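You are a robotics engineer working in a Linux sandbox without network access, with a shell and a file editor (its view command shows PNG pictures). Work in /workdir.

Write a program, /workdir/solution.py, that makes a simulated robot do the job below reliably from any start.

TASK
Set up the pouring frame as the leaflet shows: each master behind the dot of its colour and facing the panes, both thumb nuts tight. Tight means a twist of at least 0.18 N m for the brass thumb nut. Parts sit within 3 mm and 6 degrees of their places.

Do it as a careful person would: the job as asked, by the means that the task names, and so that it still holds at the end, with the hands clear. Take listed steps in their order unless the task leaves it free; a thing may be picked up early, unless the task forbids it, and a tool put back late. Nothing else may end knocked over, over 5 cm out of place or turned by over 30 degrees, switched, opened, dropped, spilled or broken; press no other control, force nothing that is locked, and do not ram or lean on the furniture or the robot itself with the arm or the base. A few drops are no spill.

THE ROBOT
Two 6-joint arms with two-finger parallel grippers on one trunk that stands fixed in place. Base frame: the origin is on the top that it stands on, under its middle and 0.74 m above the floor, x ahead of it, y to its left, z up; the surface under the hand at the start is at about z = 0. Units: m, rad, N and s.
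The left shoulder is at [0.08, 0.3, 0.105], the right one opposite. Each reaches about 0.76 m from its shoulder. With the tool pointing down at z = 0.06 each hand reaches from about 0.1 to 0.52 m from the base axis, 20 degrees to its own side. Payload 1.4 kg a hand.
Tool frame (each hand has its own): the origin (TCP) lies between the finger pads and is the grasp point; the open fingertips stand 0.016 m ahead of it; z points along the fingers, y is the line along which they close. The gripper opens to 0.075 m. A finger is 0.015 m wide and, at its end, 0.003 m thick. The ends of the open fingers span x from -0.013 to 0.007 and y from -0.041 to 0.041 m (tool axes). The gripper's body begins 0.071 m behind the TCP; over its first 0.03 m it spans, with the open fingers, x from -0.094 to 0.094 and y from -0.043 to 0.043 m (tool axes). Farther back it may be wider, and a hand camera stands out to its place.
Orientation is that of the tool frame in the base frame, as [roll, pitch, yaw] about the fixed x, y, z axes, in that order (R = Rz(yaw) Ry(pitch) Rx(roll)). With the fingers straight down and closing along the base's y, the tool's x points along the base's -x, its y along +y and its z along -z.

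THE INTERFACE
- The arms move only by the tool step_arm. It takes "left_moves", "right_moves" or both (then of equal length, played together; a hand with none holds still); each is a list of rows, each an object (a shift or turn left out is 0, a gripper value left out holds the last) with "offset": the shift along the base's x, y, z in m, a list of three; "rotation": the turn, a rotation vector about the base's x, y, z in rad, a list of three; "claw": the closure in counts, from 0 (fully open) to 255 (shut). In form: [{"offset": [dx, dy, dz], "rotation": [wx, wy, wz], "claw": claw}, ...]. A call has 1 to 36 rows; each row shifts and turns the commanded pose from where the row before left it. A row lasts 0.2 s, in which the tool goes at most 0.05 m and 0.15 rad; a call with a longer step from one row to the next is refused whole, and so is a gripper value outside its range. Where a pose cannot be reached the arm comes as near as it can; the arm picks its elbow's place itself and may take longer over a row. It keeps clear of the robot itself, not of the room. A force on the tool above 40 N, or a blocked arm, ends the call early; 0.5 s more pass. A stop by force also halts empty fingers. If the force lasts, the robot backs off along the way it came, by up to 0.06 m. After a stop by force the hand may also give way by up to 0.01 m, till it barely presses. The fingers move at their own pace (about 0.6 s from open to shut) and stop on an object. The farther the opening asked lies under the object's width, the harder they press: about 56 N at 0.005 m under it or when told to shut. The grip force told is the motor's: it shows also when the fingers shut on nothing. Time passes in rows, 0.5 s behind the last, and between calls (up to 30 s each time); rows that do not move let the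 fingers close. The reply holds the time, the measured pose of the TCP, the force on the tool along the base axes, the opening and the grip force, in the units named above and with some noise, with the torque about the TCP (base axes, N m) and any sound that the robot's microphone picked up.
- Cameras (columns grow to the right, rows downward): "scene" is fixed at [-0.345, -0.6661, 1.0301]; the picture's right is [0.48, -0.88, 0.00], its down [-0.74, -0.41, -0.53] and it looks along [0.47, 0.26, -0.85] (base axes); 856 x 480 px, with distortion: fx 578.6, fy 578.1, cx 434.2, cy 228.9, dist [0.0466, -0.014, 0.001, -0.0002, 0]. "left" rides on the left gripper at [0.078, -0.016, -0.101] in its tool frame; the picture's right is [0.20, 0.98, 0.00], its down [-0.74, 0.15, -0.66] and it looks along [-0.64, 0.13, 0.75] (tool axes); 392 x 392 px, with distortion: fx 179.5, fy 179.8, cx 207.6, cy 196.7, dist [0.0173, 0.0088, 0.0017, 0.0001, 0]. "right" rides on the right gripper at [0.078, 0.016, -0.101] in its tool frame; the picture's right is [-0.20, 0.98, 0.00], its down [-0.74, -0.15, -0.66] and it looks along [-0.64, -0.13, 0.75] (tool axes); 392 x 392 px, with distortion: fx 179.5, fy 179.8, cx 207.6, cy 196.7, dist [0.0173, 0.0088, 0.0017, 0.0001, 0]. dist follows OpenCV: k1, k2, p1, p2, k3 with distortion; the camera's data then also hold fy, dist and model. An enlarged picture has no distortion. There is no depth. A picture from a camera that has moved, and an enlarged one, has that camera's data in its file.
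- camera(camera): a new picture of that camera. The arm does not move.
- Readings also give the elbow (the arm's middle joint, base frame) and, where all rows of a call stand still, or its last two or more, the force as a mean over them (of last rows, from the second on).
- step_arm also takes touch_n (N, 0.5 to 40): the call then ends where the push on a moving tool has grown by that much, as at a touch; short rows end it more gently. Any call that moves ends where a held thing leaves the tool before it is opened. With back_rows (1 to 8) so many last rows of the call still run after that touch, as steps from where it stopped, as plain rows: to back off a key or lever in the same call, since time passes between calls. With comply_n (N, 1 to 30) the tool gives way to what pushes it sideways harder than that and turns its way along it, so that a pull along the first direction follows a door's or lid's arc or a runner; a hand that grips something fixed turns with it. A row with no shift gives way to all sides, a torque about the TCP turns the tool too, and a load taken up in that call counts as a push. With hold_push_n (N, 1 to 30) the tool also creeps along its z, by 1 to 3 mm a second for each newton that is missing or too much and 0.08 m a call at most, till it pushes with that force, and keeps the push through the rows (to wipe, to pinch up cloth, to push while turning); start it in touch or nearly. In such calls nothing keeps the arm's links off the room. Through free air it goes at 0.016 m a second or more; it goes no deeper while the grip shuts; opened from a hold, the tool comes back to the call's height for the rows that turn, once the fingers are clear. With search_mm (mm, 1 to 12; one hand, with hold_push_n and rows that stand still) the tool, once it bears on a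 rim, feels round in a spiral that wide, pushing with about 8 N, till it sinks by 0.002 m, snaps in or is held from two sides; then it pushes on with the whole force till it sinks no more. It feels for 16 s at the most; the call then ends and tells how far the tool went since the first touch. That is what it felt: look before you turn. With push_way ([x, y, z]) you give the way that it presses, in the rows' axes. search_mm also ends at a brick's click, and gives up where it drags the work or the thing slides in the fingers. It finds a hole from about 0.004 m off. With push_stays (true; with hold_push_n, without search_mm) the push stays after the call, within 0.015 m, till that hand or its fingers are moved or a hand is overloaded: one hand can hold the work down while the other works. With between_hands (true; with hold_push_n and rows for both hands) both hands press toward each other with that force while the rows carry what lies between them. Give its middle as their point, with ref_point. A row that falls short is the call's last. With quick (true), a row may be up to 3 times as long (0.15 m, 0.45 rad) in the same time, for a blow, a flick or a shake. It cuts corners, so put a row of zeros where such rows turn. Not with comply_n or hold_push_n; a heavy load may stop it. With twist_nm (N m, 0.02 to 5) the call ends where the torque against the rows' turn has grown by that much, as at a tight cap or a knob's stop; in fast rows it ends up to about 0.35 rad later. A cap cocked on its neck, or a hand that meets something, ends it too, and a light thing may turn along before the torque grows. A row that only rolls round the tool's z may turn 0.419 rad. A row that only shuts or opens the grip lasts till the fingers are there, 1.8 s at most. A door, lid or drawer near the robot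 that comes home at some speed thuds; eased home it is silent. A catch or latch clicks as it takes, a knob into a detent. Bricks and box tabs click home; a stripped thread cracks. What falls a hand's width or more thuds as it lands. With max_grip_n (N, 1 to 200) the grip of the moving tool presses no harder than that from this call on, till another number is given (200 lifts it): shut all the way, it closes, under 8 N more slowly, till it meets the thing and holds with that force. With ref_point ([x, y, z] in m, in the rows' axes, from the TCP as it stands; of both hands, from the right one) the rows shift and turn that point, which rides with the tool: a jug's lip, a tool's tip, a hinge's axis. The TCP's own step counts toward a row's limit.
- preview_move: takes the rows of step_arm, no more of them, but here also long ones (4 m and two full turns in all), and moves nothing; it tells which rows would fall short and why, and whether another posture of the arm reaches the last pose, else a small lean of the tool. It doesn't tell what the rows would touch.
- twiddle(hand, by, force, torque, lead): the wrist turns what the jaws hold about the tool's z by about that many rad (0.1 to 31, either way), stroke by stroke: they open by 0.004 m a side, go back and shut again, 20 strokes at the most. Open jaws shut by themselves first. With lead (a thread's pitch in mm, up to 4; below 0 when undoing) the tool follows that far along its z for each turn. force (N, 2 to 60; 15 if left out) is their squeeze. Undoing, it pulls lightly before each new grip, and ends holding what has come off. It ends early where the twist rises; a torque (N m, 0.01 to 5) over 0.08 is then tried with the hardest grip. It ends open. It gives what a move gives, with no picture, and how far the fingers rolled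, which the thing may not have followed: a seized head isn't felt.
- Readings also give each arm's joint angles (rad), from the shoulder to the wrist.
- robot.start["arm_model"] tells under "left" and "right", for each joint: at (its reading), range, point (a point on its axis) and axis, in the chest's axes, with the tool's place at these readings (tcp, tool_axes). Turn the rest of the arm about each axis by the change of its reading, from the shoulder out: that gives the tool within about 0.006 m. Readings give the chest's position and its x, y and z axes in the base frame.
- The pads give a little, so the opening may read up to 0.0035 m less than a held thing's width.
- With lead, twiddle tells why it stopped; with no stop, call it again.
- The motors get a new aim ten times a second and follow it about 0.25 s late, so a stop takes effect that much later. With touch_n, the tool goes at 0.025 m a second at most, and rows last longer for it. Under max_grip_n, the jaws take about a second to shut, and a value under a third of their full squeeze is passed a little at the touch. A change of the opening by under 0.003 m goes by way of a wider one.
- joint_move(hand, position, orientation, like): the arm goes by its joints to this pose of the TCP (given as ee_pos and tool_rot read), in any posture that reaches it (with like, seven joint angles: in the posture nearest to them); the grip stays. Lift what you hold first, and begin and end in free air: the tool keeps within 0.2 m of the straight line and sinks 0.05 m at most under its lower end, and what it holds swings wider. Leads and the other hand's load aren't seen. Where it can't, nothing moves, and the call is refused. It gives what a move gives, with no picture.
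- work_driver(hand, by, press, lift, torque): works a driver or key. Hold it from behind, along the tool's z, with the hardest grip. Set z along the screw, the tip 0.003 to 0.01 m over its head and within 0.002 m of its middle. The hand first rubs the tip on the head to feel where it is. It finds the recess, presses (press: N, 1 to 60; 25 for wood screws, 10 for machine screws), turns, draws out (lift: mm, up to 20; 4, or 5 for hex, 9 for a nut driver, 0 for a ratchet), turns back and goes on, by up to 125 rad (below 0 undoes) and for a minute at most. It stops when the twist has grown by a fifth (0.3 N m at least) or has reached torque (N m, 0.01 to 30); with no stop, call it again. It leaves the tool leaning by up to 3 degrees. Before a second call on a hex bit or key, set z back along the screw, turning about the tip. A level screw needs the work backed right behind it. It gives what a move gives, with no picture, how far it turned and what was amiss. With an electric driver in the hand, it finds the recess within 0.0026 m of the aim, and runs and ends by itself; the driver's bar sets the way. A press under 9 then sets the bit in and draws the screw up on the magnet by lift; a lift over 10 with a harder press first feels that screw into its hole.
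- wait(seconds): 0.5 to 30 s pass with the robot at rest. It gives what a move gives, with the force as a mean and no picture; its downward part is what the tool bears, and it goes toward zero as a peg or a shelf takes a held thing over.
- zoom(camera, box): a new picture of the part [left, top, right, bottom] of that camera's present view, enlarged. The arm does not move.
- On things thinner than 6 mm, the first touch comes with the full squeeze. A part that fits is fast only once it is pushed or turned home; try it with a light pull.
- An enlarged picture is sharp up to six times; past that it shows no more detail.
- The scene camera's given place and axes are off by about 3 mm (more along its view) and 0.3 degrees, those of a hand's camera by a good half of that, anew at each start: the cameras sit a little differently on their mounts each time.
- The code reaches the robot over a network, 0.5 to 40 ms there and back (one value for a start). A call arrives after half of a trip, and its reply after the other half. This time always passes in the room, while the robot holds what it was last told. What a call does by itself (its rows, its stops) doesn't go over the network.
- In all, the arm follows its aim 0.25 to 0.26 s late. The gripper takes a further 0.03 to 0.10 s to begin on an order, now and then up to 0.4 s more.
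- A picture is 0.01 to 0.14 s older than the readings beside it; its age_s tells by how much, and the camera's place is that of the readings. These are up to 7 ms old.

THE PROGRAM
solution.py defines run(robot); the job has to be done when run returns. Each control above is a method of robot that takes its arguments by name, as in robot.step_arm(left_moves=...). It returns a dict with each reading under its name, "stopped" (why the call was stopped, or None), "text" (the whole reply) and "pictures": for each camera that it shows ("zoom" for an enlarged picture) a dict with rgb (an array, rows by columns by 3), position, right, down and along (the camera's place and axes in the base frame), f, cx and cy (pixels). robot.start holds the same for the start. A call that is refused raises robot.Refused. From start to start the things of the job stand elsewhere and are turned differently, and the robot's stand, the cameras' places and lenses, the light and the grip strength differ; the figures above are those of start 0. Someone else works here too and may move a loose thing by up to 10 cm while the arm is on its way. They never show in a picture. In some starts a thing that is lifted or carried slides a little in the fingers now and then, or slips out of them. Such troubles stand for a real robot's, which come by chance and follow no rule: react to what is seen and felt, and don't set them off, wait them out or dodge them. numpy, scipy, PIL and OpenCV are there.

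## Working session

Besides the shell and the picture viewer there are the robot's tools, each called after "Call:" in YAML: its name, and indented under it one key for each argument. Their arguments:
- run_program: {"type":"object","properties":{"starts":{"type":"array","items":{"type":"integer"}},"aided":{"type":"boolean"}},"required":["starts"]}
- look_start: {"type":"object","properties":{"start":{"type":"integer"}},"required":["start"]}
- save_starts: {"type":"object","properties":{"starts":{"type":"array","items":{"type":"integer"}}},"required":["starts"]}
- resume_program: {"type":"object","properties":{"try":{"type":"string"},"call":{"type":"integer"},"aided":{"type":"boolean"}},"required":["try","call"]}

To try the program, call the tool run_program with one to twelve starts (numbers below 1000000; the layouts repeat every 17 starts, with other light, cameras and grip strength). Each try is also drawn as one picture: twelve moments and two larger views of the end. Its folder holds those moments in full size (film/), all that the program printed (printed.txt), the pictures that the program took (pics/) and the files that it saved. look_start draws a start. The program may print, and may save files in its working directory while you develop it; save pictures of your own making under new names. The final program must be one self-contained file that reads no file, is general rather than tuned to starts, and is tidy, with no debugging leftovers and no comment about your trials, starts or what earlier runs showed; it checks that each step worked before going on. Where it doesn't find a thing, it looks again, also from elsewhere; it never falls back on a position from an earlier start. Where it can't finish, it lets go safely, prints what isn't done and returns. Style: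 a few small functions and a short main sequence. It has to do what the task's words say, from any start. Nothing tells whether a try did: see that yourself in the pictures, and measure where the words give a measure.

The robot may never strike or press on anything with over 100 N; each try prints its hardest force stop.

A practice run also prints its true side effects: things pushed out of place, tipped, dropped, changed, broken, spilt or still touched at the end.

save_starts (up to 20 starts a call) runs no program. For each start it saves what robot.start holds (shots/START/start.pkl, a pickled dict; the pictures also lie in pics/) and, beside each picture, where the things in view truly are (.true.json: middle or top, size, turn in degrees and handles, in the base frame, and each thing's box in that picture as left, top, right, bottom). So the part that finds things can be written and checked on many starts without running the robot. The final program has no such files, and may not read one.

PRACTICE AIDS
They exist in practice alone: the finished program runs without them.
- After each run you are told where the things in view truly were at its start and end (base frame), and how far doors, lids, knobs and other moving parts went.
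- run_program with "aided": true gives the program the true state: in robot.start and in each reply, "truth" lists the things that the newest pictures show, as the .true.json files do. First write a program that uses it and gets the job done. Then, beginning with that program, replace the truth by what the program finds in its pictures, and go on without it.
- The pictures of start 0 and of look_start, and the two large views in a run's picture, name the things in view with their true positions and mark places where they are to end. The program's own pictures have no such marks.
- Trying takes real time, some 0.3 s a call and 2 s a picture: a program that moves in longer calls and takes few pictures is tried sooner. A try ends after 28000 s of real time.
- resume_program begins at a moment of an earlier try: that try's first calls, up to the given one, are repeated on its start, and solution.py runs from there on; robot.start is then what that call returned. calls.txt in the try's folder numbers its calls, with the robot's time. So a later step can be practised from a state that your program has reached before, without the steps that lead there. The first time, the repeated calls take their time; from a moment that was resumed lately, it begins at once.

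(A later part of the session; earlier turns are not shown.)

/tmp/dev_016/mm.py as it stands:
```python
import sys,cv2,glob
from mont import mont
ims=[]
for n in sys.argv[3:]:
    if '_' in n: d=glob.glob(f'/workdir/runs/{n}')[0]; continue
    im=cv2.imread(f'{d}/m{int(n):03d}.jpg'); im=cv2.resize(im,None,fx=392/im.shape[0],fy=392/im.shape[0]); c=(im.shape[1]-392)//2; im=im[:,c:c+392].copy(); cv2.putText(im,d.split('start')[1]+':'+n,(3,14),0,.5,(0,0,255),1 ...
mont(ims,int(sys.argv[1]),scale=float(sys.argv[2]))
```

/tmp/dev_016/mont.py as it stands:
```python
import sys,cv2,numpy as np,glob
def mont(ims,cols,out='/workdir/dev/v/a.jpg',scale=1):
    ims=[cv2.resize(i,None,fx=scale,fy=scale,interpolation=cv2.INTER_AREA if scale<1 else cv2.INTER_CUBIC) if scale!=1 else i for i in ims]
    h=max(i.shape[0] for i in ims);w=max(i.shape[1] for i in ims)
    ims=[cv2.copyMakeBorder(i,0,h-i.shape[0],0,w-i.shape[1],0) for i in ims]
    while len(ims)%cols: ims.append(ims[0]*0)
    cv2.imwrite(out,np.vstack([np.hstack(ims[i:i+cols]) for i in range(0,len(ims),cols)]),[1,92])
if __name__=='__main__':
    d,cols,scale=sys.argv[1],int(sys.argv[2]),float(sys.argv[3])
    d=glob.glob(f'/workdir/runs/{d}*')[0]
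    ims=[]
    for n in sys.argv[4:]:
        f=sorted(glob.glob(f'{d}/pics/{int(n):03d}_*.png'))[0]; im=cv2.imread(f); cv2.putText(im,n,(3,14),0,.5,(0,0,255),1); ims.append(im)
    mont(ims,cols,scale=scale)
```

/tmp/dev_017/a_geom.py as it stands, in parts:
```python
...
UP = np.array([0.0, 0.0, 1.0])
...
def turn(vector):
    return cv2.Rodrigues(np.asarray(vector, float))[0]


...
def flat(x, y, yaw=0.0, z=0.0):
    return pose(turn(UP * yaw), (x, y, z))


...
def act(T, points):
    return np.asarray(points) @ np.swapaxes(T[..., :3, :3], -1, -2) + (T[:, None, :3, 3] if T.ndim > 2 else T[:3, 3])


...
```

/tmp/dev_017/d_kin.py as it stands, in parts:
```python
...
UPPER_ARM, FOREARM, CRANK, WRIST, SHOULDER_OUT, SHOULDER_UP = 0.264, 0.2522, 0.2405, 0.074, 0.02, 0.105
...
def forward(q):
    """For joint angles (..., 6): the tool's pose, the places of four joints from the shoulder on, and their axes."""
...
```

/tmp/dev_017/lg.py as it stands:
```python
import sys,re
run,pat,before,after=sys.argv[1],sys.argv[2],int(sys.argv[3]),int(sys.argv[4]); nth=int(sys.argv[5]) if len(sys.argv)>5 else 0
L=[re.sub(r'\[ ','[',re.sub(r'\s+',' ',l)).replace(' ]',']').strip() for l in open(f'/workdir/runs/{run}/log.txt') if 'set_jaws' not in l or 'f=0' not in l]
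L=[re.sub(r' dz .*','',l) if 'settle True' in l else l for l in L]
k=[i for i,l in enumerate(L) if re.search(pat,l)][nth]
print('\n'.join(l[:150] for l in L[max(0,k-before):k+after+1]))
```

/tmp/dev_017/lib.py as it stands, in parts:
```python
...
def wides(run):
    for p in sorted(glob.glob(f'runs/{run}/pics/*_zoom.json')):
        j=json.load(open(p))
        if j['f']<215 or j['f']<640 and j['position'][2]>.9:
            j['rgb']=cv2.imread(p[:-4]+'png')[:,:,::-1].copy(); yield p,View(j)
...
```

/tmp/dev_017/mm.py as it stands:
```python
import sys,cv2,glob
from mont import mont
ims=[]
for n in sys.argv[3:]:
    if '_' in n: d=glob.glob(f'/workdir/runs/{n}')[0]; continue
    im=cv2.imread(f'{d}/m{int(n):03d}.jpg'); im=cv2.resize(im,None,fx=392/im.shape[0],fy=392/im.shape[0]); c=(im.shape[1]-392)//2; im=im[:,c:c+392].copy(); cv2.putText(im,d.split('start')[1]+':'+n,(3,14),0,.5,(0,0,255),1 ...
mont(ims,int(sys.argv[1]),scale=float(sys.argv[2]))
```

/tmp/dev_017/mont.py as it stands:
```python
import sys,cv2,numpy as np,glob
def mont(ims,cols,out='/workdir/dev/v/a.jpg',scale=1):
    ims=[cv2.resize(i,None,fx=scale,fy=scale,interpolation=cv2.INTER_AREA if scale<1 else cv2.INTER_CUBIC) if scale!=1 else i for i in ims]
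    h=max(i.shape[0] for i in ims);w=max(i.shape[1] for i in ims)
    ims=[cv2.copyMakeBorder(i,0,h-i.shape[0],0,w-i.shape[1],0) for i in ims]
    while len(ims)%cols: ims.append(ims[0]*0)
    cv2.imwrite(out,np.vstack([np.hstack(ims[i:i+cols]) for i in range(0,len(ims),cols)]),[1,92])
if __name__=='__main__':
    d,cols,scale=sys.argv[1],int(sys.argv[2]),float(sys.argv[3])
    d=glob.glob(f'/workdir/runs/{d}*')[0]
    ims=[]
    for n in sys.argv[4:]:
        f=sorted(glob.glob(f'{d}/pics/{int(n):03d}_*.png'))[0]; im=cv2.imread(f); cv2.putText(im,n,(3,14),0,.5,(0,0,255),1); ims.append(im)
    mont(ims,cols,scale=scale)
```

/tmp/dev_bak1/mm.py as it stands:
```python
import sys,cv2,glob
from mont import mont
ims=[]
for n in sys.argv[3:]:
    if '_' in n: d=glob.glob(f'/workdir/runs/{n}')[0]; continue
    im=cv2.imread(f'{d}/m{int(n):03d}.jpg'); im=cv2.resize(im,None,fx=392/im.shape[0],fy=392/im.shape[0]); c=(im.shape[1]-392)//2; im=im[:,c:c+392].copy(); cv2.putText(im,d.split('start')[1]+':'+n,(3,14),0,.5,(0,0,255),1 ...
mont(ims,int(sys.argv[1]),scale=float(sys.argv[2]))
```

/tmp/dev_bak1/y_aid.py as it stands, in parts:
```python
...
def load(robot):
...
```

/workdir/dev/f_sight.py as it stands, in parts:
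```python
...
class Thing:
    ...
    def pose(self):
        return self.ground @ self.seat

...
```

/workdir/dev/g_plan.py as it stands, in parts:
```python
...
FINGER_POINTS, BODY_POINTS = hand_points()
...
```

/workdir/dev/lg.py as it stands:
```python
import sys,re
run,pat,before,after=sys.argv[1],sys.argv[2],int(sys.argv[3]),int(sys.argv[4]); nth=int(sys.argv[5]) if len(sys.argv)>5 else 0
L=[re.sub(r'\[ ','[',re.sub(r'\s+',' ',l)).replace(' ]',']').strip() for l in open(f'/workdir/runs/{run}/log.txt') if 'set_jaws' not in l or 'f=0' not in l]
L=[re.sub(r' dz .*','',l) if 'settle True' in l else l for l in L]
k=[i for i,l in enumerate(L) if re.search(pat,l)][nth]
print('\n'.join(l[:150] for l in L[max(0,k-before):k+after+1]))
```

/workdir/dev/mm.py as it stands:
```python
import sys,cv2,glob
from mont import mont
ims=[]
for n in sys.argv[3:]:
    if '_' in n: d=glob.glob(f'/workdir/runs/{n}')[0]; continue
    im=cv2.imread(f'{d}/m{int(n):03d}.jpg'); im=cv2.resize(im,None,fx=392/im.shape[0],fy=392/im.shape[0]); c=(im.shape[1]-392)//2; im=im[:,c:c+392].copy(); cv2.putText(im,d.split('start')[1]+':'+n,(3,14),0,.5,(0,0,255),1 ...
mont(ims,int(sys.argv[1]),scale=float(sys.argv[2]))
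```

```bash
cd /workdir && cat > dev/t6.py <<'E'
from lib import *
from scipy.spatial import cKDTree
ok,bad=pickle.load(open('/tmp/okbad.pkl','rb'))
cloud=np.vstack([(FINGER_POINTS+(0,.015,0,0))*(1,s,1,1) for s in (1,-1)]+[BODY_POINTS])[:,:3]
cloud=cloud[::3]
def frames(q):
    T,pl,ax=forward(q); n=len(q)
    Y=np.array([flat(0,0,a) for a in q[:,0]])
    U=np.array([pose(turn(UP*a[0])@turn([0,a[1],0]),p) for a,p in zip(q,pl[0])])
    Fo=np.array([pose(turn(UP*a[0])@turn([0,a[1]+a[2]-CRANK,0]),p) for a,p in zip(q,pl[1])])
    return dict(base=T,yaw=inv(Y)@T,upper=inv(U)@T,fore=inv(Fo)@T),pl
A,pa=frames(ok); B,pb=frames(bad)
for k in A:
    P=act(A[k],cloud).reshape(-1,3); P=np.unique((P/.002).round(),axis=0)*.002; tr=cKDTree(P)
    Q=act(B[k],cloud); d=tr.query(Q.reshape(-1,3))[0].reshape(Q.shape[:2])
    print(k,np.percentile(d.max(1)*1e3,[10,30,50,70,90]))
for k,(a,b) in enumerate(zip(pa,pb)):
    print('joint',k,np.percentile(cKDTree(a).query(b)[0]*1e3,[10,50,90]))
i=np.argsort(bad[:,0])
for q,T,e,w in zip(bad[i],B['base'][i],pb[1][i],pb[3][i]): print(q,(T[:3,3]*1e3).round(),(act(T,(-.094,0,-.07))*1e3).round(),(act(T,(.09,0,-.11))*1e3).round(),(e*1e3).round())
E
python3 dev/t6.py
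```

```text
base [ 5.01  6.27  7.12  8.73 10.2 ]
yaw [3.08 3.71 4.51 5.56 8.21]
upper [3.4  4.63 5.41 6.14 7.79]
fore [1.65 1.79 2.13 2.92 4.06]
joint 0 [0. 0. 0.]
joint 1 [0.26 1.06 3.74]
joint 2 [ 3.92  7.9  10.  ]
joint 3 [ 3.18  7.52 10.  ]
[-2.2  -0.52  2.69  0.9  -0.35  1.76] [  -8. -176.   30.] [-86. -95.  63.] [  24. -210.  164.] [ 65.  90. 334.]
[-2.1  -0.66  2.71  0.86 -0.57 -1.16] [ -22. -148.   20.] [   2. -177.  131.] [-111.  -44.   59.] [ 71. 123. 314.]
[-2.04 -0.51  2.68  0.85 -0.58 -1.37] [ -17. -155.   10.] [  15. -178.  121.] [-126.  -74.   51.] [ 49.  96. 336.]
[-1.91 -0.6   2.69  0.84 -0.45 -1.13] [ -14. -147.   12.] [  23. -181.  118.] [-111.  -59.   67.] [ 43. 121. 324.]
[-1.87 -0.47  2.62  1.   -0.34  1.53] [  53. -156.   40.] [ -55. -127.   75.] [ 100. -168.  174.] [ 30.  96. 340.]
[-1.86 -0.48  2.66  0.98 -0.51  1.52] [  78. -155.   50.] [ -34. -127.   65.] [ 102. -161.  190.] [ 29.  97. 339.]
[-1.86 -0.62  2.53  1.11 -0.25 -1.11] [ -33. -124.   50.] [  20. -171.  143.] [-120.  -46.  131.] [ 38. 128. 320.]
[-1.8  -0.51  2.65  0.81 -0.34 -1.06] [ -17. -154.   10.] [  29. -193.  110.] [-112.  -72.   78.] [ 25. 105. 336.]
[-1.77 -0.41  2.56  0.93  0.06  0.76] [  -6. -136.   20.] [ -78. -186.   97.] [ 75. -80. 122.] [ 17.  84. 347.]
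[-1.77 -0.41  2.56  0.93  0.08  0.91] [  -7. -142.   20.] [ -85. -180.   99.] [ 84. -98. 120.] [ 17.  84. 347.]
[-1.76 -0.47  2.59  0.95 -0.15 -1.08] [ -38. -135.   20.] [  25. -185.  105.] [-123.  -68.  113.] [ 19.  99. 340.]
[-1.74 -0.61  2.61  0.97  0.26  0.99] [ -31. -131.   30.] [ -94. -157.  126.] [ 80. -86. 107.] [ 23. 129. 322.]
[-1.73 -0.5   2.6   0.91 -0.19 -0.95] [ -27. -141.   20.] [  27. -193.  110.] [-108.  -62.  106.] [ 17. 104. 337.]
[-1.69 -0.58  2.59  0.98 -0.3  -1.12] [  -6. -139.   30.] [  50. -174.  127.] [-109.  -75.  105.] [ 15. 123. 326.]
[-1.69 -0.2   2.43  0.85 -0.   -0.02] [ -21. -170.   20.] [ -30. -258.   96.] [-11. -73. 123.] [  4.  33. 364.]
[-1.68 -0.31  2.61  0.95 -0.5   1.33] [ 102. -140.   40.] [ -14. -152.   55.] [ 127. -138.  180.] [  7.  60. 357.]
[-1.68 -0.66  2.72  0.82  0.36  0.93] [ -40. -135.   10.] [ -89. -161.  113.] [ 73. -75.  72.] [ 15. 141. 314.]
[-1.64 -0.5   2.6   0.95 -0.24 -1.17] [  -9. -142.   20.] [  56. -173.  112.] [-113.  -91.  103.] [  7. 107. 336.]
[-1.59 -0.39  2.59  0.85 -0.08 -0.74] [ -19. -142.   10.] [  38. -205.   91.] [-87. -65. 108.] [  2.  80. 349.]
[-1.59 -0.37  2.6   0.98 -0.49  1.44] [ 114. -139.   50.] [  -1. -150.   68.] [ 141. -136.  189.] [  1.  76. 351.]
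[-1.56 -0.59  2.72  0.92 -0.43  1.8 ] [ 110. -140.   40.] [  -3. -118.   63.] [ 144. -147.  178.] [ -2. 128. 324.]
[-1.52 -0.57  2.72  0.93 -0.46  1.7 ] [ 119. -126.   40.] [   4. -119.   60.] [ 150. -128.  179.] [ -6. 123. 327.]
[-1.52 -0.51  2.67  0.95 -0.31  1.67] [  99. -135.   30.] [ -11. -130.   68.] [ 151. -137.  162.] [ -5. 108. 336.]
[-1.48 -0.57  2.71  0.63 -0.37 -0.75] [  47. -170.   10.] [  84. -199.  117.] [-57. -88.  61.] [-11. 122. 328.]
[-1.48 -0.63  2.67  0.91 -0.44 -1.15] [  47. -133.   20.] [  96. -148.  125.] [-78. -97.  77.] [-13. 135. 318.]
[-1.45 -0.67  2.61  1.03  0.45  1.18] [ -19. -135.   40.] [ -64. -158.  146.] [ 98. -75.  96.] [-18. 144. 311.]
[-1.44 -0.5   2.6   0.93  0.22  1.07] [  20. -142.   20.] [ -41. -184.  111.] [113. -76. 104.] [-14. 106. 337.]
[-1.43 -0.43  2.6   0.89 -0.2  -1.21] [  14. -148.   10.] [  89. -164.   99.] [ -95. -125.   98.] [-13.  89. 345.]
[-1.24 -0.13  2.42  0.85 -0.   -0.08] [  51. -159.   10.] [  88. -245.   80.] [ 15. -76. 120.] [ -4.  13. 367.]
[-0.3  -0.18  2.41  0.89 -0.   -0.2 ] [155. -56.  20.] [247. -65.  92.] [ 63. -47. 128.] [-25.   8. 365.]
[ 0.12 -0.2   2.47  0.81 -0.03 -0.35] [169.   9.  10.] [248.  49.  87.] [ 82. -36. 113.] [-33.  -4. 364.]
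[ 0.14 -0.26  2.42  0.89 -0.02 -0.25] [166.  16.  30.] [247.  50. 108.] [ 75. -22. 132.] [-46.  -7. 360.]
[ 0.19 -0.64  2.61  1.09  0.21 -1.96] [157. -45.  50.] [100.  45.  98.] [191. -99. 177.] [-136.  -26.  316.]
[ 0.19 -0.32  2.42  0.86 -0.02 -0.11] [176.  33.  40.] [252.  57. 125.] [ 73.   1. 132.] [-61. -12. 356.]
[ 0.29 -0.16  2.44  0.82  0.    0.  ] [162.  48.  10.] [250.  74.  84.] [ 72.  22. 116.] [-21.  -6. 366.]
[ 0.43 -0.33  2.38  0.98 -0.02 -0.21] [151.  63.  52.] [219. 115. 132.] [ 69.   2. 151.] [-60. -27. 355.]
[ 0.47 -0.56  2.57  0.79 -0.24 -0.59] [147.  93.  40.] [173. 144. 142.] [ 91. -21. 104.] [-107.  -55.  328.]
[ 0.84 -0.6   2.71  0.7   0.36  0.81] [129. 100.  10.] [179.  98. 116.] [ -2. 104.  66.] [-86. -96. 323.]
[ 0.88 -0.45  2.62  0.81 -0.13 -0.66] [ 97. 108.  10.] [ 98. 186.  98.] [94. -2. 99.] [-61. -74. 342.]
[ 0.9  -0.41  2.56  0.75 -0.14 -0.51] [107. 136.  20.] [117. 207. 113.] [ 90.  21. 102.] [-53. -66. 348.]
[ 0.93 -0.48  2.71  0.9   0.33 -1.61] [156.  49.  20.] [ 64. 113.  56.] [196.  21. 153.] [-61. -82. 339.]
[ 0.96 -0.31  2.5   0.88 -0.04 -0.49] [ 99. 116.  20.] [109. 204.  97.] [ 87.  19. 123.] [-34. -49. 357.]
[ 0.97 -0.83  2.54  0.88 -0.52 -0.69] [ 47. 171.  92.] [ 42. 193. 207.] [ 79.  35. 113.] [ -99. -144.  283.]
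[ 1.   -0.69  2.57  1.11 -0.47 -1.26] [ 35. 126.  50.] [  2. 164. 156.] [122.  28. 105.] [ -79. -125.  309.]
[ 1.02 -0.75  2.72  0.92  0.66  1.16] [128.  76.  32.] [154.  70. 146.] [ -8. 108.  59.] [ -83. -136.  299.]
[ 1.05 -0.64  2.65  0.97 -0.52 -1.25] [ 28. 140.  30.] [ -3. 172. 138.] [121.  44.  78.] [ -69. -119.  317.]
[ 1.06 -0.47  2.58  0.85 -0.13 -0.61] [ 76. 128.  20.] [ 67. 204. 109.] [ 89.  17. 108.] [-48. -86. 341.]
[ 1.07 -0.5   2.73  0.89  0.44 -1.64] [161.  63.  30.] [ 57. 112.  53.] [192.  48. 168.] [-52. -94. 336.]
[ 1.07  0.07  2.33  0.62 -0.67  1.76] [ 14. 309.  52.] [107. 238.  48.] [ 13. 310. 194.] [ 19.  35. 368.]
[ 1.13 -0.49  2.68  1.02  0.53 -1.42] [157.  46.  50.] [ 59. 109.  62.] [174.  35. 191.] [-44. -93. 338.]
[ 1.27 -0.57  2.51  1.1  -0.14 -0.92] [ 49. 116.  50.] [  1. 182. 135.] [111.  29. 143.] [ -36. -118.  327.]
[ 1.29 -0.44  2.58  0.94 -0.08 -0.86] [ 56. 124.  20.] [  8. 196. 100.] [112.  40. 120.] [-26. -90. 344.]
[ 1.35 -0.67  2.66  1.08  0.51 -1.72] [143.  97.  70.] [ 27. 107.  85.] [168.  95. 210.] [ -31. -140.  313.]
[ 1.38 -0.52  2.7   0.86  0.37 -1.84] [128. 135.  32.] [ 15. 129.  61.] [170. 138. 168.] [ -21. -108.  335.]
[ 1.47 -0.59  2.68  0.98  0.23 -1.85] [ 94. 135.  30.] [-12. 116.  75.] [154. 145. 158.] [ -13. -125.  325.]
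[ 1.53 -0.52  2.68  0.92  0.19 -1.88] [ 78. 151.  20.] [-24. 123.  70.] [142. 168. 146.] [  -4. -111.  334.]
[ 1.54 -0.46  2.64  1.05  0.57 -1.39] [129. 107.  60.] [ 14. 129.  68.] [145. 104. 201.] [ -3. -97. 342.]
[ 1.55 -0.43  2.64  1.07  0.58 -1.32] [129. 102.  60.] [ 15. 129.  65.] [141.  99. 202.] [ -2. -89. 345.]
[ 1.65 -0.6   2.69  1.    0.35 -1.74] [ 86. 141.  40.] [-23. 115.  73.] [131. 152. 174.] [  11. -128.  323.]
[ 1.67 -0.47  2.67  1.07  0.6  -1.34] [118. 112.  60.] [  1. 122.  63.] [129. 111. 202.] [ 10. -99. 340.]
[ 1.69 -0.65  2.65  1.05  0.41 -1.79] [ 90. 146.  60.] [-19. 111.  85.] [125. 158. 197.] [  16. -139.  315.]
```

```bash
cd /workdir && cat > dev/t7.py <<'E'
from lib import *
ok,bad=pickle.load(open('/tmp/okbad.pkl','rb'))
c=np.vstack([(FINGER_POINTS+(0,.015,0,0))*(1,s,1,1) for s in (1,-1)]+[BODY_POINTS])[::2]
A,B=act(forward(ok)[0],c[:,:3]),act(forward(bad)[0],c[:,:3])
keep=norm(A-(0,0,.07),axis=2).min(1)<.16; A=A[keep][::2]; print(len(A))
def gap(P,a,b,h): return (np.max([abs(P[...,0])-a,abs(P[...,1])-b,P[...,2]-h],0)-c[:,3]).min(1)
res=[]
base=[gap(P,.055,.055,.14) for P in (A,B)]
for a in (.04,.055,.07):
  for b in (.09,.1,.11,.12,.13):
    for h in (.04,.06,.08,.1,.12):
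        ga,gb=np.minimum(gap(A,a,b,h),base[0]),np.minimum(gap(B,a,b,h),base[1])
        res.append(((gb>.003).sum(),(ga<0).mean().round(3),a,b,h,np.percentile(gb*1e3,[50,90,97]).round()))
best=9
for r in sorted(res,key=lambda r:r[:2]):
    if r[1]<best: best=r[1]; print(r)
E
python3 dev/t7.py
```

```text
3274
(np.int64(1), np.float64(0.16), 0.055, 0.1, 0.1, array([-15.,  -2.,   1.]))
(np.int64(2), np.float64(0.095), 0.07, 0.11, 0.06, array([-7., -0.,  3.]))
(np.int64(3), np.float64(0.072), 0.055, 0.11, 0.06, array([-7., -0.,  3.]))
(np.int64(4), np.float64(0.057), 0.04, 0.11, 0.06, array([-6., -0.,  4.]))
(np.int64(7), np.float64(0.048), 0.04, 0.1, 0.06, array([-3.,  3.,  4.]))
(np.int64(14), np.float64(0.046), 0.04, 0.12, 0.04, array([-2.,  6.,  9.]))
(np.int64(17), np.float64(0.044), 0.055, 0.11, 0.04, array([-0.,  6.,  9.]))
(np.int64(18), np.float64(0.041), 0.04, 0.09, 0.06, array([-1.,  8., 10.]))
(np.int64(19), np.float64(0.038), 0.04, 0.11, 0.04, array([1., 7., 9.]))
(np.int64(27), np.float64(0.037), 0.04, 0.1, 0.04, array([ 3., 10., 12.]))
(np.int64(31), np.float64(0.036), 0.04, 0.09, 0.04, array([ 3., 13., 15.]))
```

```bash
cd /workdir && python3 dev/lg.py 019_start34 'slipped' 16 3; echo; python3 dev/lg.py 019_start34 'not clear' 12 3
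```

```text
#120 right FORMER met 0.92 [-0. 0.7 0. -0.3 -0. 1.1] at [262. -194. 38.]
locate_load former true-believed [0.7 -1.12 0.53] tilt 1 span 23/22.2 at [0. 76. 37.]
settle True t=615 miss [-0. -0.2 0.2 -0.3 -0.2 0.1]
push lag [-0.17 0.12 0.6] on frame [-0.11 75.1 10.93]
push lag [0.25 -0.02 3.02] on frame [0.25 74.97 8.02]
push lag [0.25 0.08 3.02] on frame [0.25 75.08 8.02]
#121 right FRAME met 0.75 [-0.2 -0. 0.3 0.5 -1.3 0.6] at [263. -270. 18.]
#122 right FORMER met 0.92 [-0.1 -0.1 -0.7 -0.5 -0. -0.1] at [262. -195. 20.]
confirm former true-believed [0.92 -0.44 0.1] tilt 0 span 22/22.1 at [0. 75. 20.] mytilt 0.2
== former [0.42 -0.75 0.] right lean 45 w 16 at [0. 0. 17.] t 621.4
#123 right FORMER met 0.95 [-0.1 0.3 0.2 2.1 -0.2 1.4] at [424. -746. 12.]
settle True t=639 miss [0.2 0.1 -0.2 0.2 0.4 1.1]
#124 right FORMER met 0.85 [-0.2 -0.1 0.1 0. -1. 3.3] at [424. -747. 14.]
settle True t=642 miss [0.2 0.1 -0. 0.6 0.5 -0.]
settle True t=645 miss [-0.2 0.1 0.2 0.3 0.7 -0.6]
set_jaws 0.0 -> 14.6 f=56
!! TROUBLE the former slipped out of the fingers in pick t 648.6
TRUTH brass sprue former [0.374, -0.785, 0.008] 90 147.0
STOP stopped in row 1 (right hand): the held thing left the tool; the commanded pose is now the measured one
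NOTE {'stopped in row 1 (right hand)': 'the held thing left the tool; the commanded pose is now the measured one'}

#75 right NUT met 0.94 [-0.4 0.2 0.2 1.4 2.1 2.] at [214. -711. 10.]
#76 right FORMER met 0.83 [-0.2 -0.3 -0. 2. -1.2 -0.5] at [51. -443. 10.]
#77 right NUT met 0.24 [0.1 0.1 -0.7 4.1 3.3 0.1] at [53. -439. 8.]
#78 right FORMER met 1.00 [0.1 0.1 0.3 0.9 2.3 0.8] at [104. -667. 12.]
#79 right FORMER met 1.00 [-0.2 0.2 -0.2 1.7 0.4 1.2] at [48. -511. 12.]
#80 right FORMER met 0.88 [0. 0.1 -0.3 -2.2 2.6 -1.3] at [422. -746. 10.]
#81 right FRAME met 0.96 [-0.1 0. 0.1 -0.4 0.2 1.5] at [262. -269. 19.]
#82 right FRAME met 0.78 [-0. -0.7 -0.1 1.9 0.6 -0.9] at [264. -268. 17.]
#83 right FRAME met 0.78 [0.2 -0.5 0. 1.1 0.4 -1.4] at [263. -268. 16.]
#84 right FRAME met 0.90 [-0.2 -0.2 -0. 0.1 -0.5 -0.3] at [263. -269. 17.]
#85 right FRAME met 0.84 [0.1 0. -0.2 0.4 -0.3 1.5] at [263. -269. 19.]
#86 right FRAME met 0.84 [-0.2 -0.3 -0. 0.2 1.1 -0.1] at [263. -268. 17.]
!! TROUBLE the colours on the frame are not clear in survey t 373.2
#87 right FRAME met 0.97 [0. -0.1 -0.2 0.4 1.1 1.9] at [263. -269. 19.]
#88 right FRAME met 0.86 [-0. 0.1 -0.2 -0.5 -1.1 1.9] at [266. -271. 19.]
found frame 0.97 (array([263., -269., 17.]), 0)
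```

```bash
cd /workdir && for f in runs/01[679]_*/log.txt; do grep -h "^== \|TROUBLE.*slipp" $f | awk -v f=$f '/^== /{l=$0} /slipp/{print f": "l; print "     "$0}' ; done | cut -c1-170; echo; cat runs/01[679]_*/log.txt | grep "^== former" | grep -o "lean [0-9]*" | sort | uniq -c;  cat runs/01[679]_*/log.txt | grep -c "^== [a-z]* \["
```

```text
runs/016_start32/log.txt: == plate [ 0.16 -0.    0.  ] left lean 23 w 44 at [0. 0. 8.] t 1240.3
     !! TROUBLE the plate slipped out of the fingers in move t 1282.1
runs/016_start32/log.txt: == plate [ 0.16 -0.    0.  ] left lean 23 w 44 at [0. 0. 8.] t 1240.3
     !! TROUBLE the plate slipped out of the fingers in empty_hands t 1282.8
runs/016_start32/log.txt: == plate [ 0.16 -0.    0.  ] left lean 23 w 44 at [0. 0. 8.] t 1240.3
     !! TROUBLE the plate slipped out of the fingers in empty_hands t 1283.6
runs/017_start11/log.txt: == former [0.26 0.14 0.  ] left lean 15 w 16 at [ 0.  0. 15.] t 513.5
     !! TROUBLE the former slipped out of the fingers in set_jaws t 548.0
runs/017_start11/log.txt: == divider [0.33 0.4  0.  ] left lean 8 w 6 at [ 0.  0. 67.] t 919.9
     !! TROUBLE the divider slipped out of the fingers in set_jaws t 963.8
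runs/017_start2/log.txt: == former [0.26 0.03 0.  ] left lean 0 w 16 at [ 0.  0. 14.] t 283.9
     !! TROUBLE the former slipped out of the fingers in set_jaws t 338.0
runs/017_start2/log.txt: == former [0.27 0.02 0.  ] left lean 8 w 16 at [ 0.  0. 15.] t 777.0
     !! TROUBLE the former slipped out of the fingers in move t 898.4
runs/017_start2/log.txt: == silver [ 0.32 -0.12  0.01] left lean 30 w 11 at [ 0.  0. 35.] t 1366.7
     !! TROUBLE the silver slipped out of the fingers in set_jaws t 1410.4
runs/017_start2/log.txt: == divider [0.41 0.4  0.  ] left lean 15 w 6 at [ 0.  0. 68.] t 4058.9
     !! TROUBLE the divider slipped out of the fingers in set_jaws t 4090.2
runs/017_start35/log.txt: == former [ 0.12 -0.19  0.  ] right lean 22 w 16 at [ 0.  0. 16.] t 574.5
     !! TROUBLE the former slipped out of the fingers in move t 612.1
runs/017_start5/log.txt: == former [0.18 0.06 0.  ] left lean 0 w 16 at [ 0.  0. 14.] t 388.8
     !! TROUBLE the former slipped out of the fingers in set_jaws t 433.2
runs/017_start5/log.txt: == gold [ 0.31 -0.13  0.01] right lean 15 w 23 at [ 0.  0. 29.] t 866.2
     !! TROUBLE the gold slipped out of the fingers in set_jaws t 892.7
runs/017_start5/log.txt: == gold [ 0.15 -0.03  0.  ] right lean 52 w 23 at [-3.  0. 28.] t 1136.7
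     !! TROUBLE the gold slipped out of the fingers in pick t 1163.3
runs/017_start5/log.txt: == copper [ 0.29 -0.27  0.01] right lean 15 w 22 at [ 0.  0. 29.] t 1379.5
     !! TROUBLE the copper slipped out of the fingers in set_jaws t 1402.2
runs/017_start5/log.txt: == plate [0.48 0.23 0.  ] left lean 15 w 44 at [0. 0. 8.] t 1781.1
     !! TROUBLE the plate slipped out of the fingers in set_jaws t 1806.1
runs/017_start5/log.txt: == nut [ 0.32 -0.39  0.  ] right lean 30 w 26 at [ 0.  0. 11.] t 1938.1
     !! TROUBLE the nut slipped out of the fingers in move t 1961.0
runs/017_start8/log.txt: == former [0.23 0.13 0.  ] left lean 0 w 16 at [ 0.  0. 14.] t 470.6
     !! TROUBLE the former slipped out of the fingers in set_jaws t 524.8
runs/017_start8/log.txt: == teal [ 0.32 -0.08  0.  ] right lean 15 w 6 at [ 0.  0. 31.] t 957.0
     !! TROUBLE the teal slipped out of the fingers in set_jaws t 988.1
runs/017_start8/log.txt: == divider [0.3 0.4 0. ] left lean 8 w 6 at [ 0.  0. 67.] t 1110.9
     !! TROUBLE the divider slipped out of the fingers in set_jaws t 1139.6
runs/017_start8/log.txt: == nut [ 0.27 -0.28  0.  ] right lean 23 w 26 at [ 0.  0. 10.] t 2854.7
     !! TROUBLE the nut slipped out of the fingers in set_jaws t 2897.0
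runs/017_start9/log.txt: == silver [ 0.25 -0.34  0.01] right lean 30 w 11 at [ 0.  0. 35.] t 486.1
     !! TROUBLE the silver slipped out of the fingers in set_jaws t 518.3
runs/017_start9/log.txt: == gold [ 0.24 -0.25  0.  ] right lean 15 w 9 at [ 0.  0. 33.] t 1744.4
     !! TROUBLE the gold slipped out of the fingers in set_jaws t 1769.8
runs/017_start9/log.txt: == copper [ 0.27 -0.38  0.  ] right lean 15 w 22 at [ 0.  0. 29.] t 2616.2
     !! TROUBLE the copper slipped out of the fingers in set_jaws t 2645.5
runs/017_start9/log.txt: == teal [ 0.25 -0.3   0.  ] right lean 0 w 6 at [ 0.  0. 30.] t 3187.3
     !! TROUBLE the teal slipped out of the fingers in set_jaws t 3218.7
runs/019_start34/log.txt: == former [ 0.42 -0.75  0.  ] right lean 45 w 16 at [ 0.  0. 17.] t 621.4
     !! TROUBLE the former slipped out of the fingers in pick t 648.6
runs/019_start48/log.txt: == divider [0.2  0.39 0.  ] left lean 0 w 6 at [ 0.  0. 66.] t 1181.1
     !! TROUBLE the divider slipped out of the fingers in move t 1208.2

     20 lean 0
     52 lean 15
      4 lean 22
      3 lean 23
     16 lean 30
      2 lean 38
      1 lean 45
      1 lean 47
      2 lean 7
      7 lean 8
292
```

```bash
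cd /workdir && python3 dev/mm.py 4 0.75 019_start34 81 82 83 84 85 86 87 88; python3 dev/lg.py 019_start34 'DOTS' 8 0
```

```text
found plate 0.98 (array([382., -331., 5.]), 0)
found nut 0.92 (array([263., -728., 8.]), 0)
found nut 0.94 (array([214., -711., 8.]), 0)
look_again t 379.5
#89 right FRAME met 0.94 [-0.1 -0. 0.1 -0.2 -0.8 1.5] at [263. -270. 19.]
#90 right FRAME met 0.74 [0. -0.4 -0.1 1.1 0. -1.9] at [264. -269. 16.]
#91 right FRAME met 0.81 [-0. -0.2 0.3 0. 0.3 -0.5] at [263. -269. 17.]
#92 right MASTER_BOARD met 1.00 [-0.3 0. 0. -0.4 -0.2 0.5] at [236. -573. 7.]
DOTS ['silver', 'gold', 'copper', 'teal']
```

View /workdir/dev/v/a.jpg

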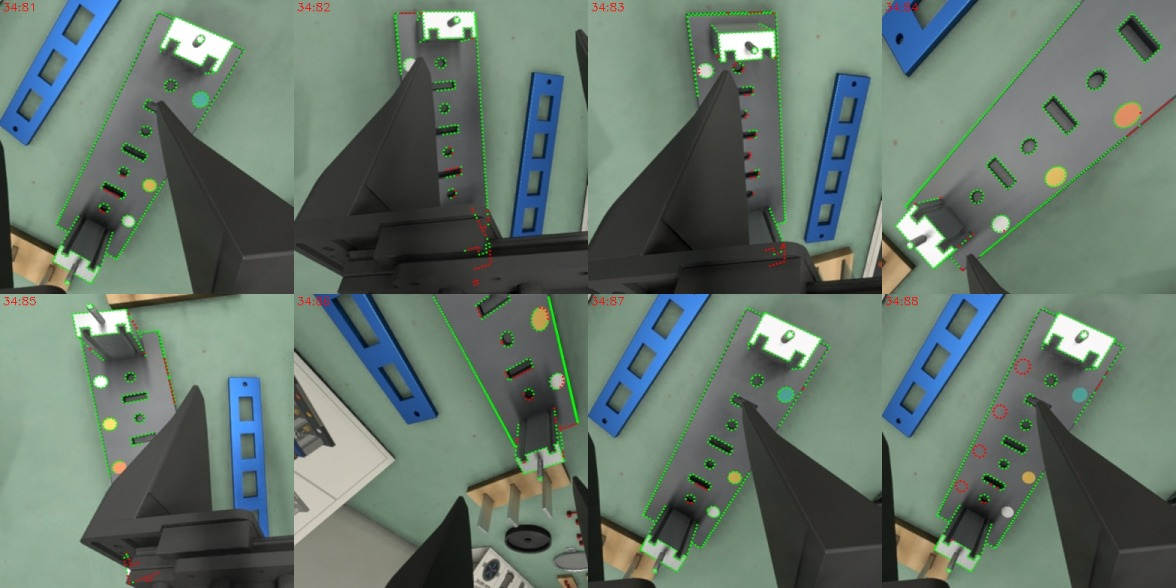

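```bash
cd /workdir && for s in 2 5 8 9 11 35; do echo "--- $s"; grep -E "^!!|^== .*lean (3[6-9]|4|5)|TRUTH|^END" runs/017_start$s/log.txt | grep -v "in set_jaws" | sed 's/ \+/ /g; s/brass //; s/!! TROUBLE/T:/' | awk '/TRUTH/{k=$2 $3; if(k==last) next; last=k} !/TRUTH/{last=""} {print}' | cut -c1-105 | head -48; done
```

```text
--- 2
!! DEV DROP former [308. 66. 156.]
 TRUTH sprue former [0.268, 0.023, 0.011] 180 69.0
T: the former slipped out of the fingers in move t 898.4
 TRUTH sprue former [0.365, 0.202, 0.027] 180 167.0
T: no hand can bring the former to its place in fit_one t 1346.2
!! GAVE UP former no hand can bring the former to its place
!! DEV DROP silver [383. 136. 157.]
 TRUTH silver signet master [0.348, 0.184, 0.02] 85 -77.0
 TRUTH sprue former [0.364, 0.21, 0.027] 180 166.0
T: a silver is not found in fit_one t 2063.7
T: a silver is not found in fit_one t 2696.9
!! GAVE UP silver a silver is not found
 TRUTH silver signet master [0.349, 0.183, 0.02] 85 -75.0
 TRUTH gold band master [0.341, 0.202, 0.024] 42 -96.0
 TRUTH copper stone master [0.363, 0.145, 0.02] 86 -170.0
T: the copper is not where it was put in confirm t 2852.7
T: no hand can bring the copper to its place in fit_one t 3045.9
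T: no hand can bring the copper to its place in fit_one t 3057.9
!! GAVE UP copper no hand can bring the copper to its place
T: the teal is not where it was put in confirm t 3127.5
T: a teal is not found in fit_one t 3570.2
T: a teal is not found in fit_one t 4041.5
!! GAVE UP teal a teal is not found
!! DEV DROP divider [385. 180. 94.]
 TRUTH aluminium divider [0.417, 0.226, 0.003] 90 123.0
--- 5
!! DEV DROP former [261. 37. 103.]
 TRUTH sprue former [0.281, 0.046, 0.024] 118 -44.0
T: no hand can bring the former to its place in fit_one t 735.9
T: no hand can bring the former to its place in fit_one t 772.0
!! GAVE UP former no hand can bring the former to its place
T: there is no room for the hand at the silver in pick t 861.5
!! DEV DROP gold [246. 50. 172.]
 TRUTH gold band master [0.161, -0.043, 0.004] 90 60.0
== gold [ 0.15 -0.03 0. ] right lean 52 w 23 at [-3. 0. 28.] t 1136.7
 TRUTH gold band master [0.161, -0.042, 0.005] 90 60.0
T: the gold slipped out of the fingers in pick t 1163.3
 TRUTH gold band master [0.146, -0.035, 0.004] 90 72.0
T: no hand can bring the gold to its place in fit_one t 1377.2
!! GAVE UP gold no hand can bring the gold to its place
!! DEV DROP copper [289. -58. 156.]
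 TRUTH copper stone master [0.242, -0.12, 0.016] 82 140.0
T: no hand can bring the copper to its place in fit_one t 1559.2
T: no hand can bring the copper to its place in fit_one t 1561.2
!! GAVE UP copper no hand can bring the copper to its place
 TRUTH sprue former [0.267, 0.043, 0.024] 90 -129.0
!! DEV DROP plate [479. 210. 122.]
T: the nut slipped out of the fingers in move t 1961.0
END 2403.2
--- 8
!! DEV DROP former [276. 152. 118.]
!! DEV DROP teal [336. 57. 173.]
 TRUTH teal heart master [0.333, -0.261, 0.003] 90 -90.0
T: no hand can bring the teal to its place in fit_one t 1048.9
T: no hand can bring the teal to its place in fit_one t 1052.9
!! GAVE UP teal no hand can bring the teal to its place
!! DEV DROP divider [378. 253. 138.]
 TRUTH aluminium divider [0.385, 0.295, 0.003] 90 -67.0
T: a divider is not found in fit_one t 1684.7
T: a divider is not found in fit_one t 2212.0
T: a divider is not found in fit_one t 2776.3
!! GAVE UP divider a divider is not found
!! DEV DROP nut [ 351. -210. 134.]
 TRUTH thumb nut [0.152, -0.323, 0.013] 90 -127.0
T: no hand can bring the nut to its place in fit_one t 2922.8
T: no hand can bring the nut to its place in fit_one t 2956.5
!! GAVE UP nut no hand can bring the nut to its place
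END 2999.5
--- 9
!! DEV DROP silver [369. -19. 168.]
 TRUTH silver signet master [0.331, -0.014, 0.02] 85 55.0
T: a silver is not found in fit_one t 1110.1
T: a silver is not found in fit_one t 1710.9
!! GAVE UP silver a silver is not found
!! DEV DROP gold [341. -37. 164.]
 TRUTH gold band master [0.265, 0.032, 0.009] 68 66.0
T: a gold is not found in fit_one t 2183.6
T: a gold is not found in fit_one t 2600.5
!! GAVE UP gold a gold is not found
!! DEV DROP copper [ 388. -274. 168.]
 TRUTH copper stone master [0.356, -0.291, 0.013] 112 -84.0
T: a copper is not found in fit_one t 2920.9
T: a copper is not found in fit_one t 3185.1
!! GAVE UP copper a copper is not found
!! DEV DROP teal [ 316. -305. 96.]
 TRUTH teal heart master [0.327, -0.329, 0.003] 90 48.0
T: no hand can bring the teal to its place in fit_one t 3353.9
T: no hand can bring the teal to its place in fit_one t 3356.3
!! GAVE UP teal no hand can bring the teal to its place
 TRUTH gold band master [0.264, 0.032, 0.009] 68 66.0
 TRUTH silver signet master [0.33, -0.015, 0.02] 85 51.0
END 3756.9
--- 11
!! DEV DROP former [353. 225. 148.]
!! DEV DROP divider [394. 177. 128.]
 TRUTH aluminium divider [0.415, 0.251, 0.003] 90 -105.0
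--- 35
 TRUTH sprue former [0.418, 0.068, 0.01] 47 -24.0
== former [0.41 0.06 0. ] left lean 47 w 16 at [-0. 0. 16.] t 394.4
T: the former is not where it was seen in pick t 561.9
T: the former slipped out of the fingers in move t 612.1
 TRUTH sprue former [0.177, -0.202, 0.008] 90 165.0
T: no hand can bring the former to its place in fit_one t 656.2
T: no hand can bring the former to its place in fit_one t 683.0
T: no hand can bring the former to its place in fit_one t 707.5
T: no hand can bring the former to its place in fit_one t 734.0
END 767.1
```

```bash
cd /workdir && for d in runs/01[679]_*; do a=$(ls -tr --time-style=+%s -l $d/m0*.jpg | head -1 | awk '{print $6}'); b=$(stat -c %Y $d/log.txt); echo $d $(date -u -d @$a +%H:%M) $(date -u -d @$b +%H:%M) $(grep END $d/log.txt) $(wc -l < $d/calls.txt); done; ls runs/019_start37 | grep -v '^m[0-9]'; nproc; free -g | head -2; df -h /workdir | tail -1
```

```text
runs/016_start19 21:03 21:47 END 2421.5 1343
runs/016_start20 21:06 21:10 END 204.3 61
runs/016_start24 21:06 21:22 END 833.7 578
runs/016_start27 21:03 21:30 END 1371.4 771
runs/016_start30 21:05 21:29 END 1466.9 695
runs/016_start31 21:06 21:19 END 581.8 241
runs/016_start32 21:03 21:29 END 1283.6 866
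runs/016_start33 21:04 21:20 END 814.0 367
runs/017_start11 23:09 23:35 602
runs/017_start2 23:08 01:11 2244
runs/017_start34 23:12 23:51 END 1457.9 950
runs/017_start35 23:12 23:38 END 767.1 294
runs/017_start37 23:09 23:46 END 1457.1 922
runs/017_start41 23:11 00:01 END 2053.1 1199
runs/017_start47 23:12 00:15 END 2277.4 1248
runs/017_start48 23:09 23:29 END 925.9 384
runs/017_start5 23:06 00:14 END 2403.2 1166
runs/017_start50 23:06 23:46 END 1666.7 950
runs/017_start8 23:06 00:29 END 2999.5 1722
runs/017_start9 23:05 00:42 END 3756.9 2131
runs/019_start34 01:52 02:08 END 797.6 349
runs/019_start37 01:50 02:32 END 2042.5 1190
runs/019_start47 01:51 02:31 END 1818.0 1088
runs/019_start48 01:50 02:14 END 1254.8 699
runs/019_start50 01:50 02:32 END 2031.9 1104
runs/019_start53 01:50 02:32 END 2018.9 1150
calls.txt
film
film.png
log.txt
matches.pkl
pics
printed.txt
solution.py
state_end.pkl
state_survey.pkl
2
               total        used        free      shared  buff/cache   available
Mem:               3           0           3           0           0           3
/dev/vda        252G  8.1G   74G  10% /
```

```bash
cd /workdir && cat > dev/t8.py <<'E'
from lib import *
# crops round true places of dropped parts, from wide pictures taken after the drop
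cases=[('017_start9',(0.331,-0.014,0.02),520,1700),('017_start9',(0.265,0.032,0.009),1770,2600),('017_start9',(0.356,-0.291,0.013),2650,3180),('017_start8',(0.385,0.295,0.003),1140,2700),('017_start2',(0.348,0.184,0.02),1410,2690),('017_start5',(0.242,-0.12,0.016),1403,1560)]
ims=[]
for run,p,t0,t1 in cases:
    L=[l for l in open(f'runs/{run}/calls.txt')]
    if not ims: print(L[5],L[300]); print(sorted(glob.glob(f'runs/{run}/pics/*'))[-4:])
    c=[]
    for path,v in wides(run):
        c.append((path,v))
    print(run,len(c))
    break
E
python3 dev/t8.py; python3 - <<'E'
import json,glob
p=sorted(glob.glob('/workdir/runs/017_start9/pics/*_zoom.json'))
print(len(p)); print(json.load(open(p[-1])))
E
```

```text
6 9.6 s step_arm
 301 503.7 s step_arm

['runs/017_start9/pics/998_zoom.json', 'runs/017_start9/pics/998_zoom.png', 'runs/017_start9/pics/999_zoom.json', 'runs/017_start9/pics/999_zoom.png']
017_start9 158
1268
{'position': [0.4033, -0.2869, 0.304], 'right': [0.8783, -0.4012, 0.2601], 'down': [-0.3857, -0.916, -0.1104], 'along': [0.2826, -0.0033, -0.9592], 'f': 1050.4, 'cx': 1051.5, 'cy': -159.5, 'age_s': 0.108}
```

```bash
cd /workdir && cat > dev/t8.py <<'E'
from lib import *
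cases=[('017_start9',(0.331,-0.014,0.02)),('017_start9',(0.265,0.032,0.009)),('017_start9',(0.356,-0.291,0.013)),('017_start8',(0.385,0.295,0.003)),('017_start2',(0.348,0.184,0.02)),('017_start5',(0.242,-0.12,0.016))]
ims=[]
for run,p in cases:
    c=[]
    for path in sorted(glob.glob(f'runs/{run}/pics/*_zoom.json'),key=lambda s:-int(s.split('/')[-1].split('_')[0])):
        j=json.load(open(path)); d=np.array(p)-j['position']; z=d@j['along']; u=j['cx']+j['f']*(d@j['right'])/z; v=j['cy']+j['f']*(d@j['down'])/z
        if z>.1 and 30<u<360 and 30<v<360 and (j['f']<215)==(len(c)<2) and j['position'][2]<.9 and (not c or norm(np.array(j['position'])-c[-1])>.05):
            im=cv2.imread(path[:-4]+'png'); h=int(.06*j['f']/z); ims.append(cv2.resize(cv2.getRectSubPix(im,(2*h,2*h),(u,v)),(200,200),interpolation=cv2.INTER_CUBIC)); c.append(np.array(j['position']))
            if len(c)==3: break
    ims+=[np.zeros((200,200,3),np.uint8)]*(3-len(c))
mont(ims,6)
E
python3 dev/t8.py
```

```text
(no output)
```

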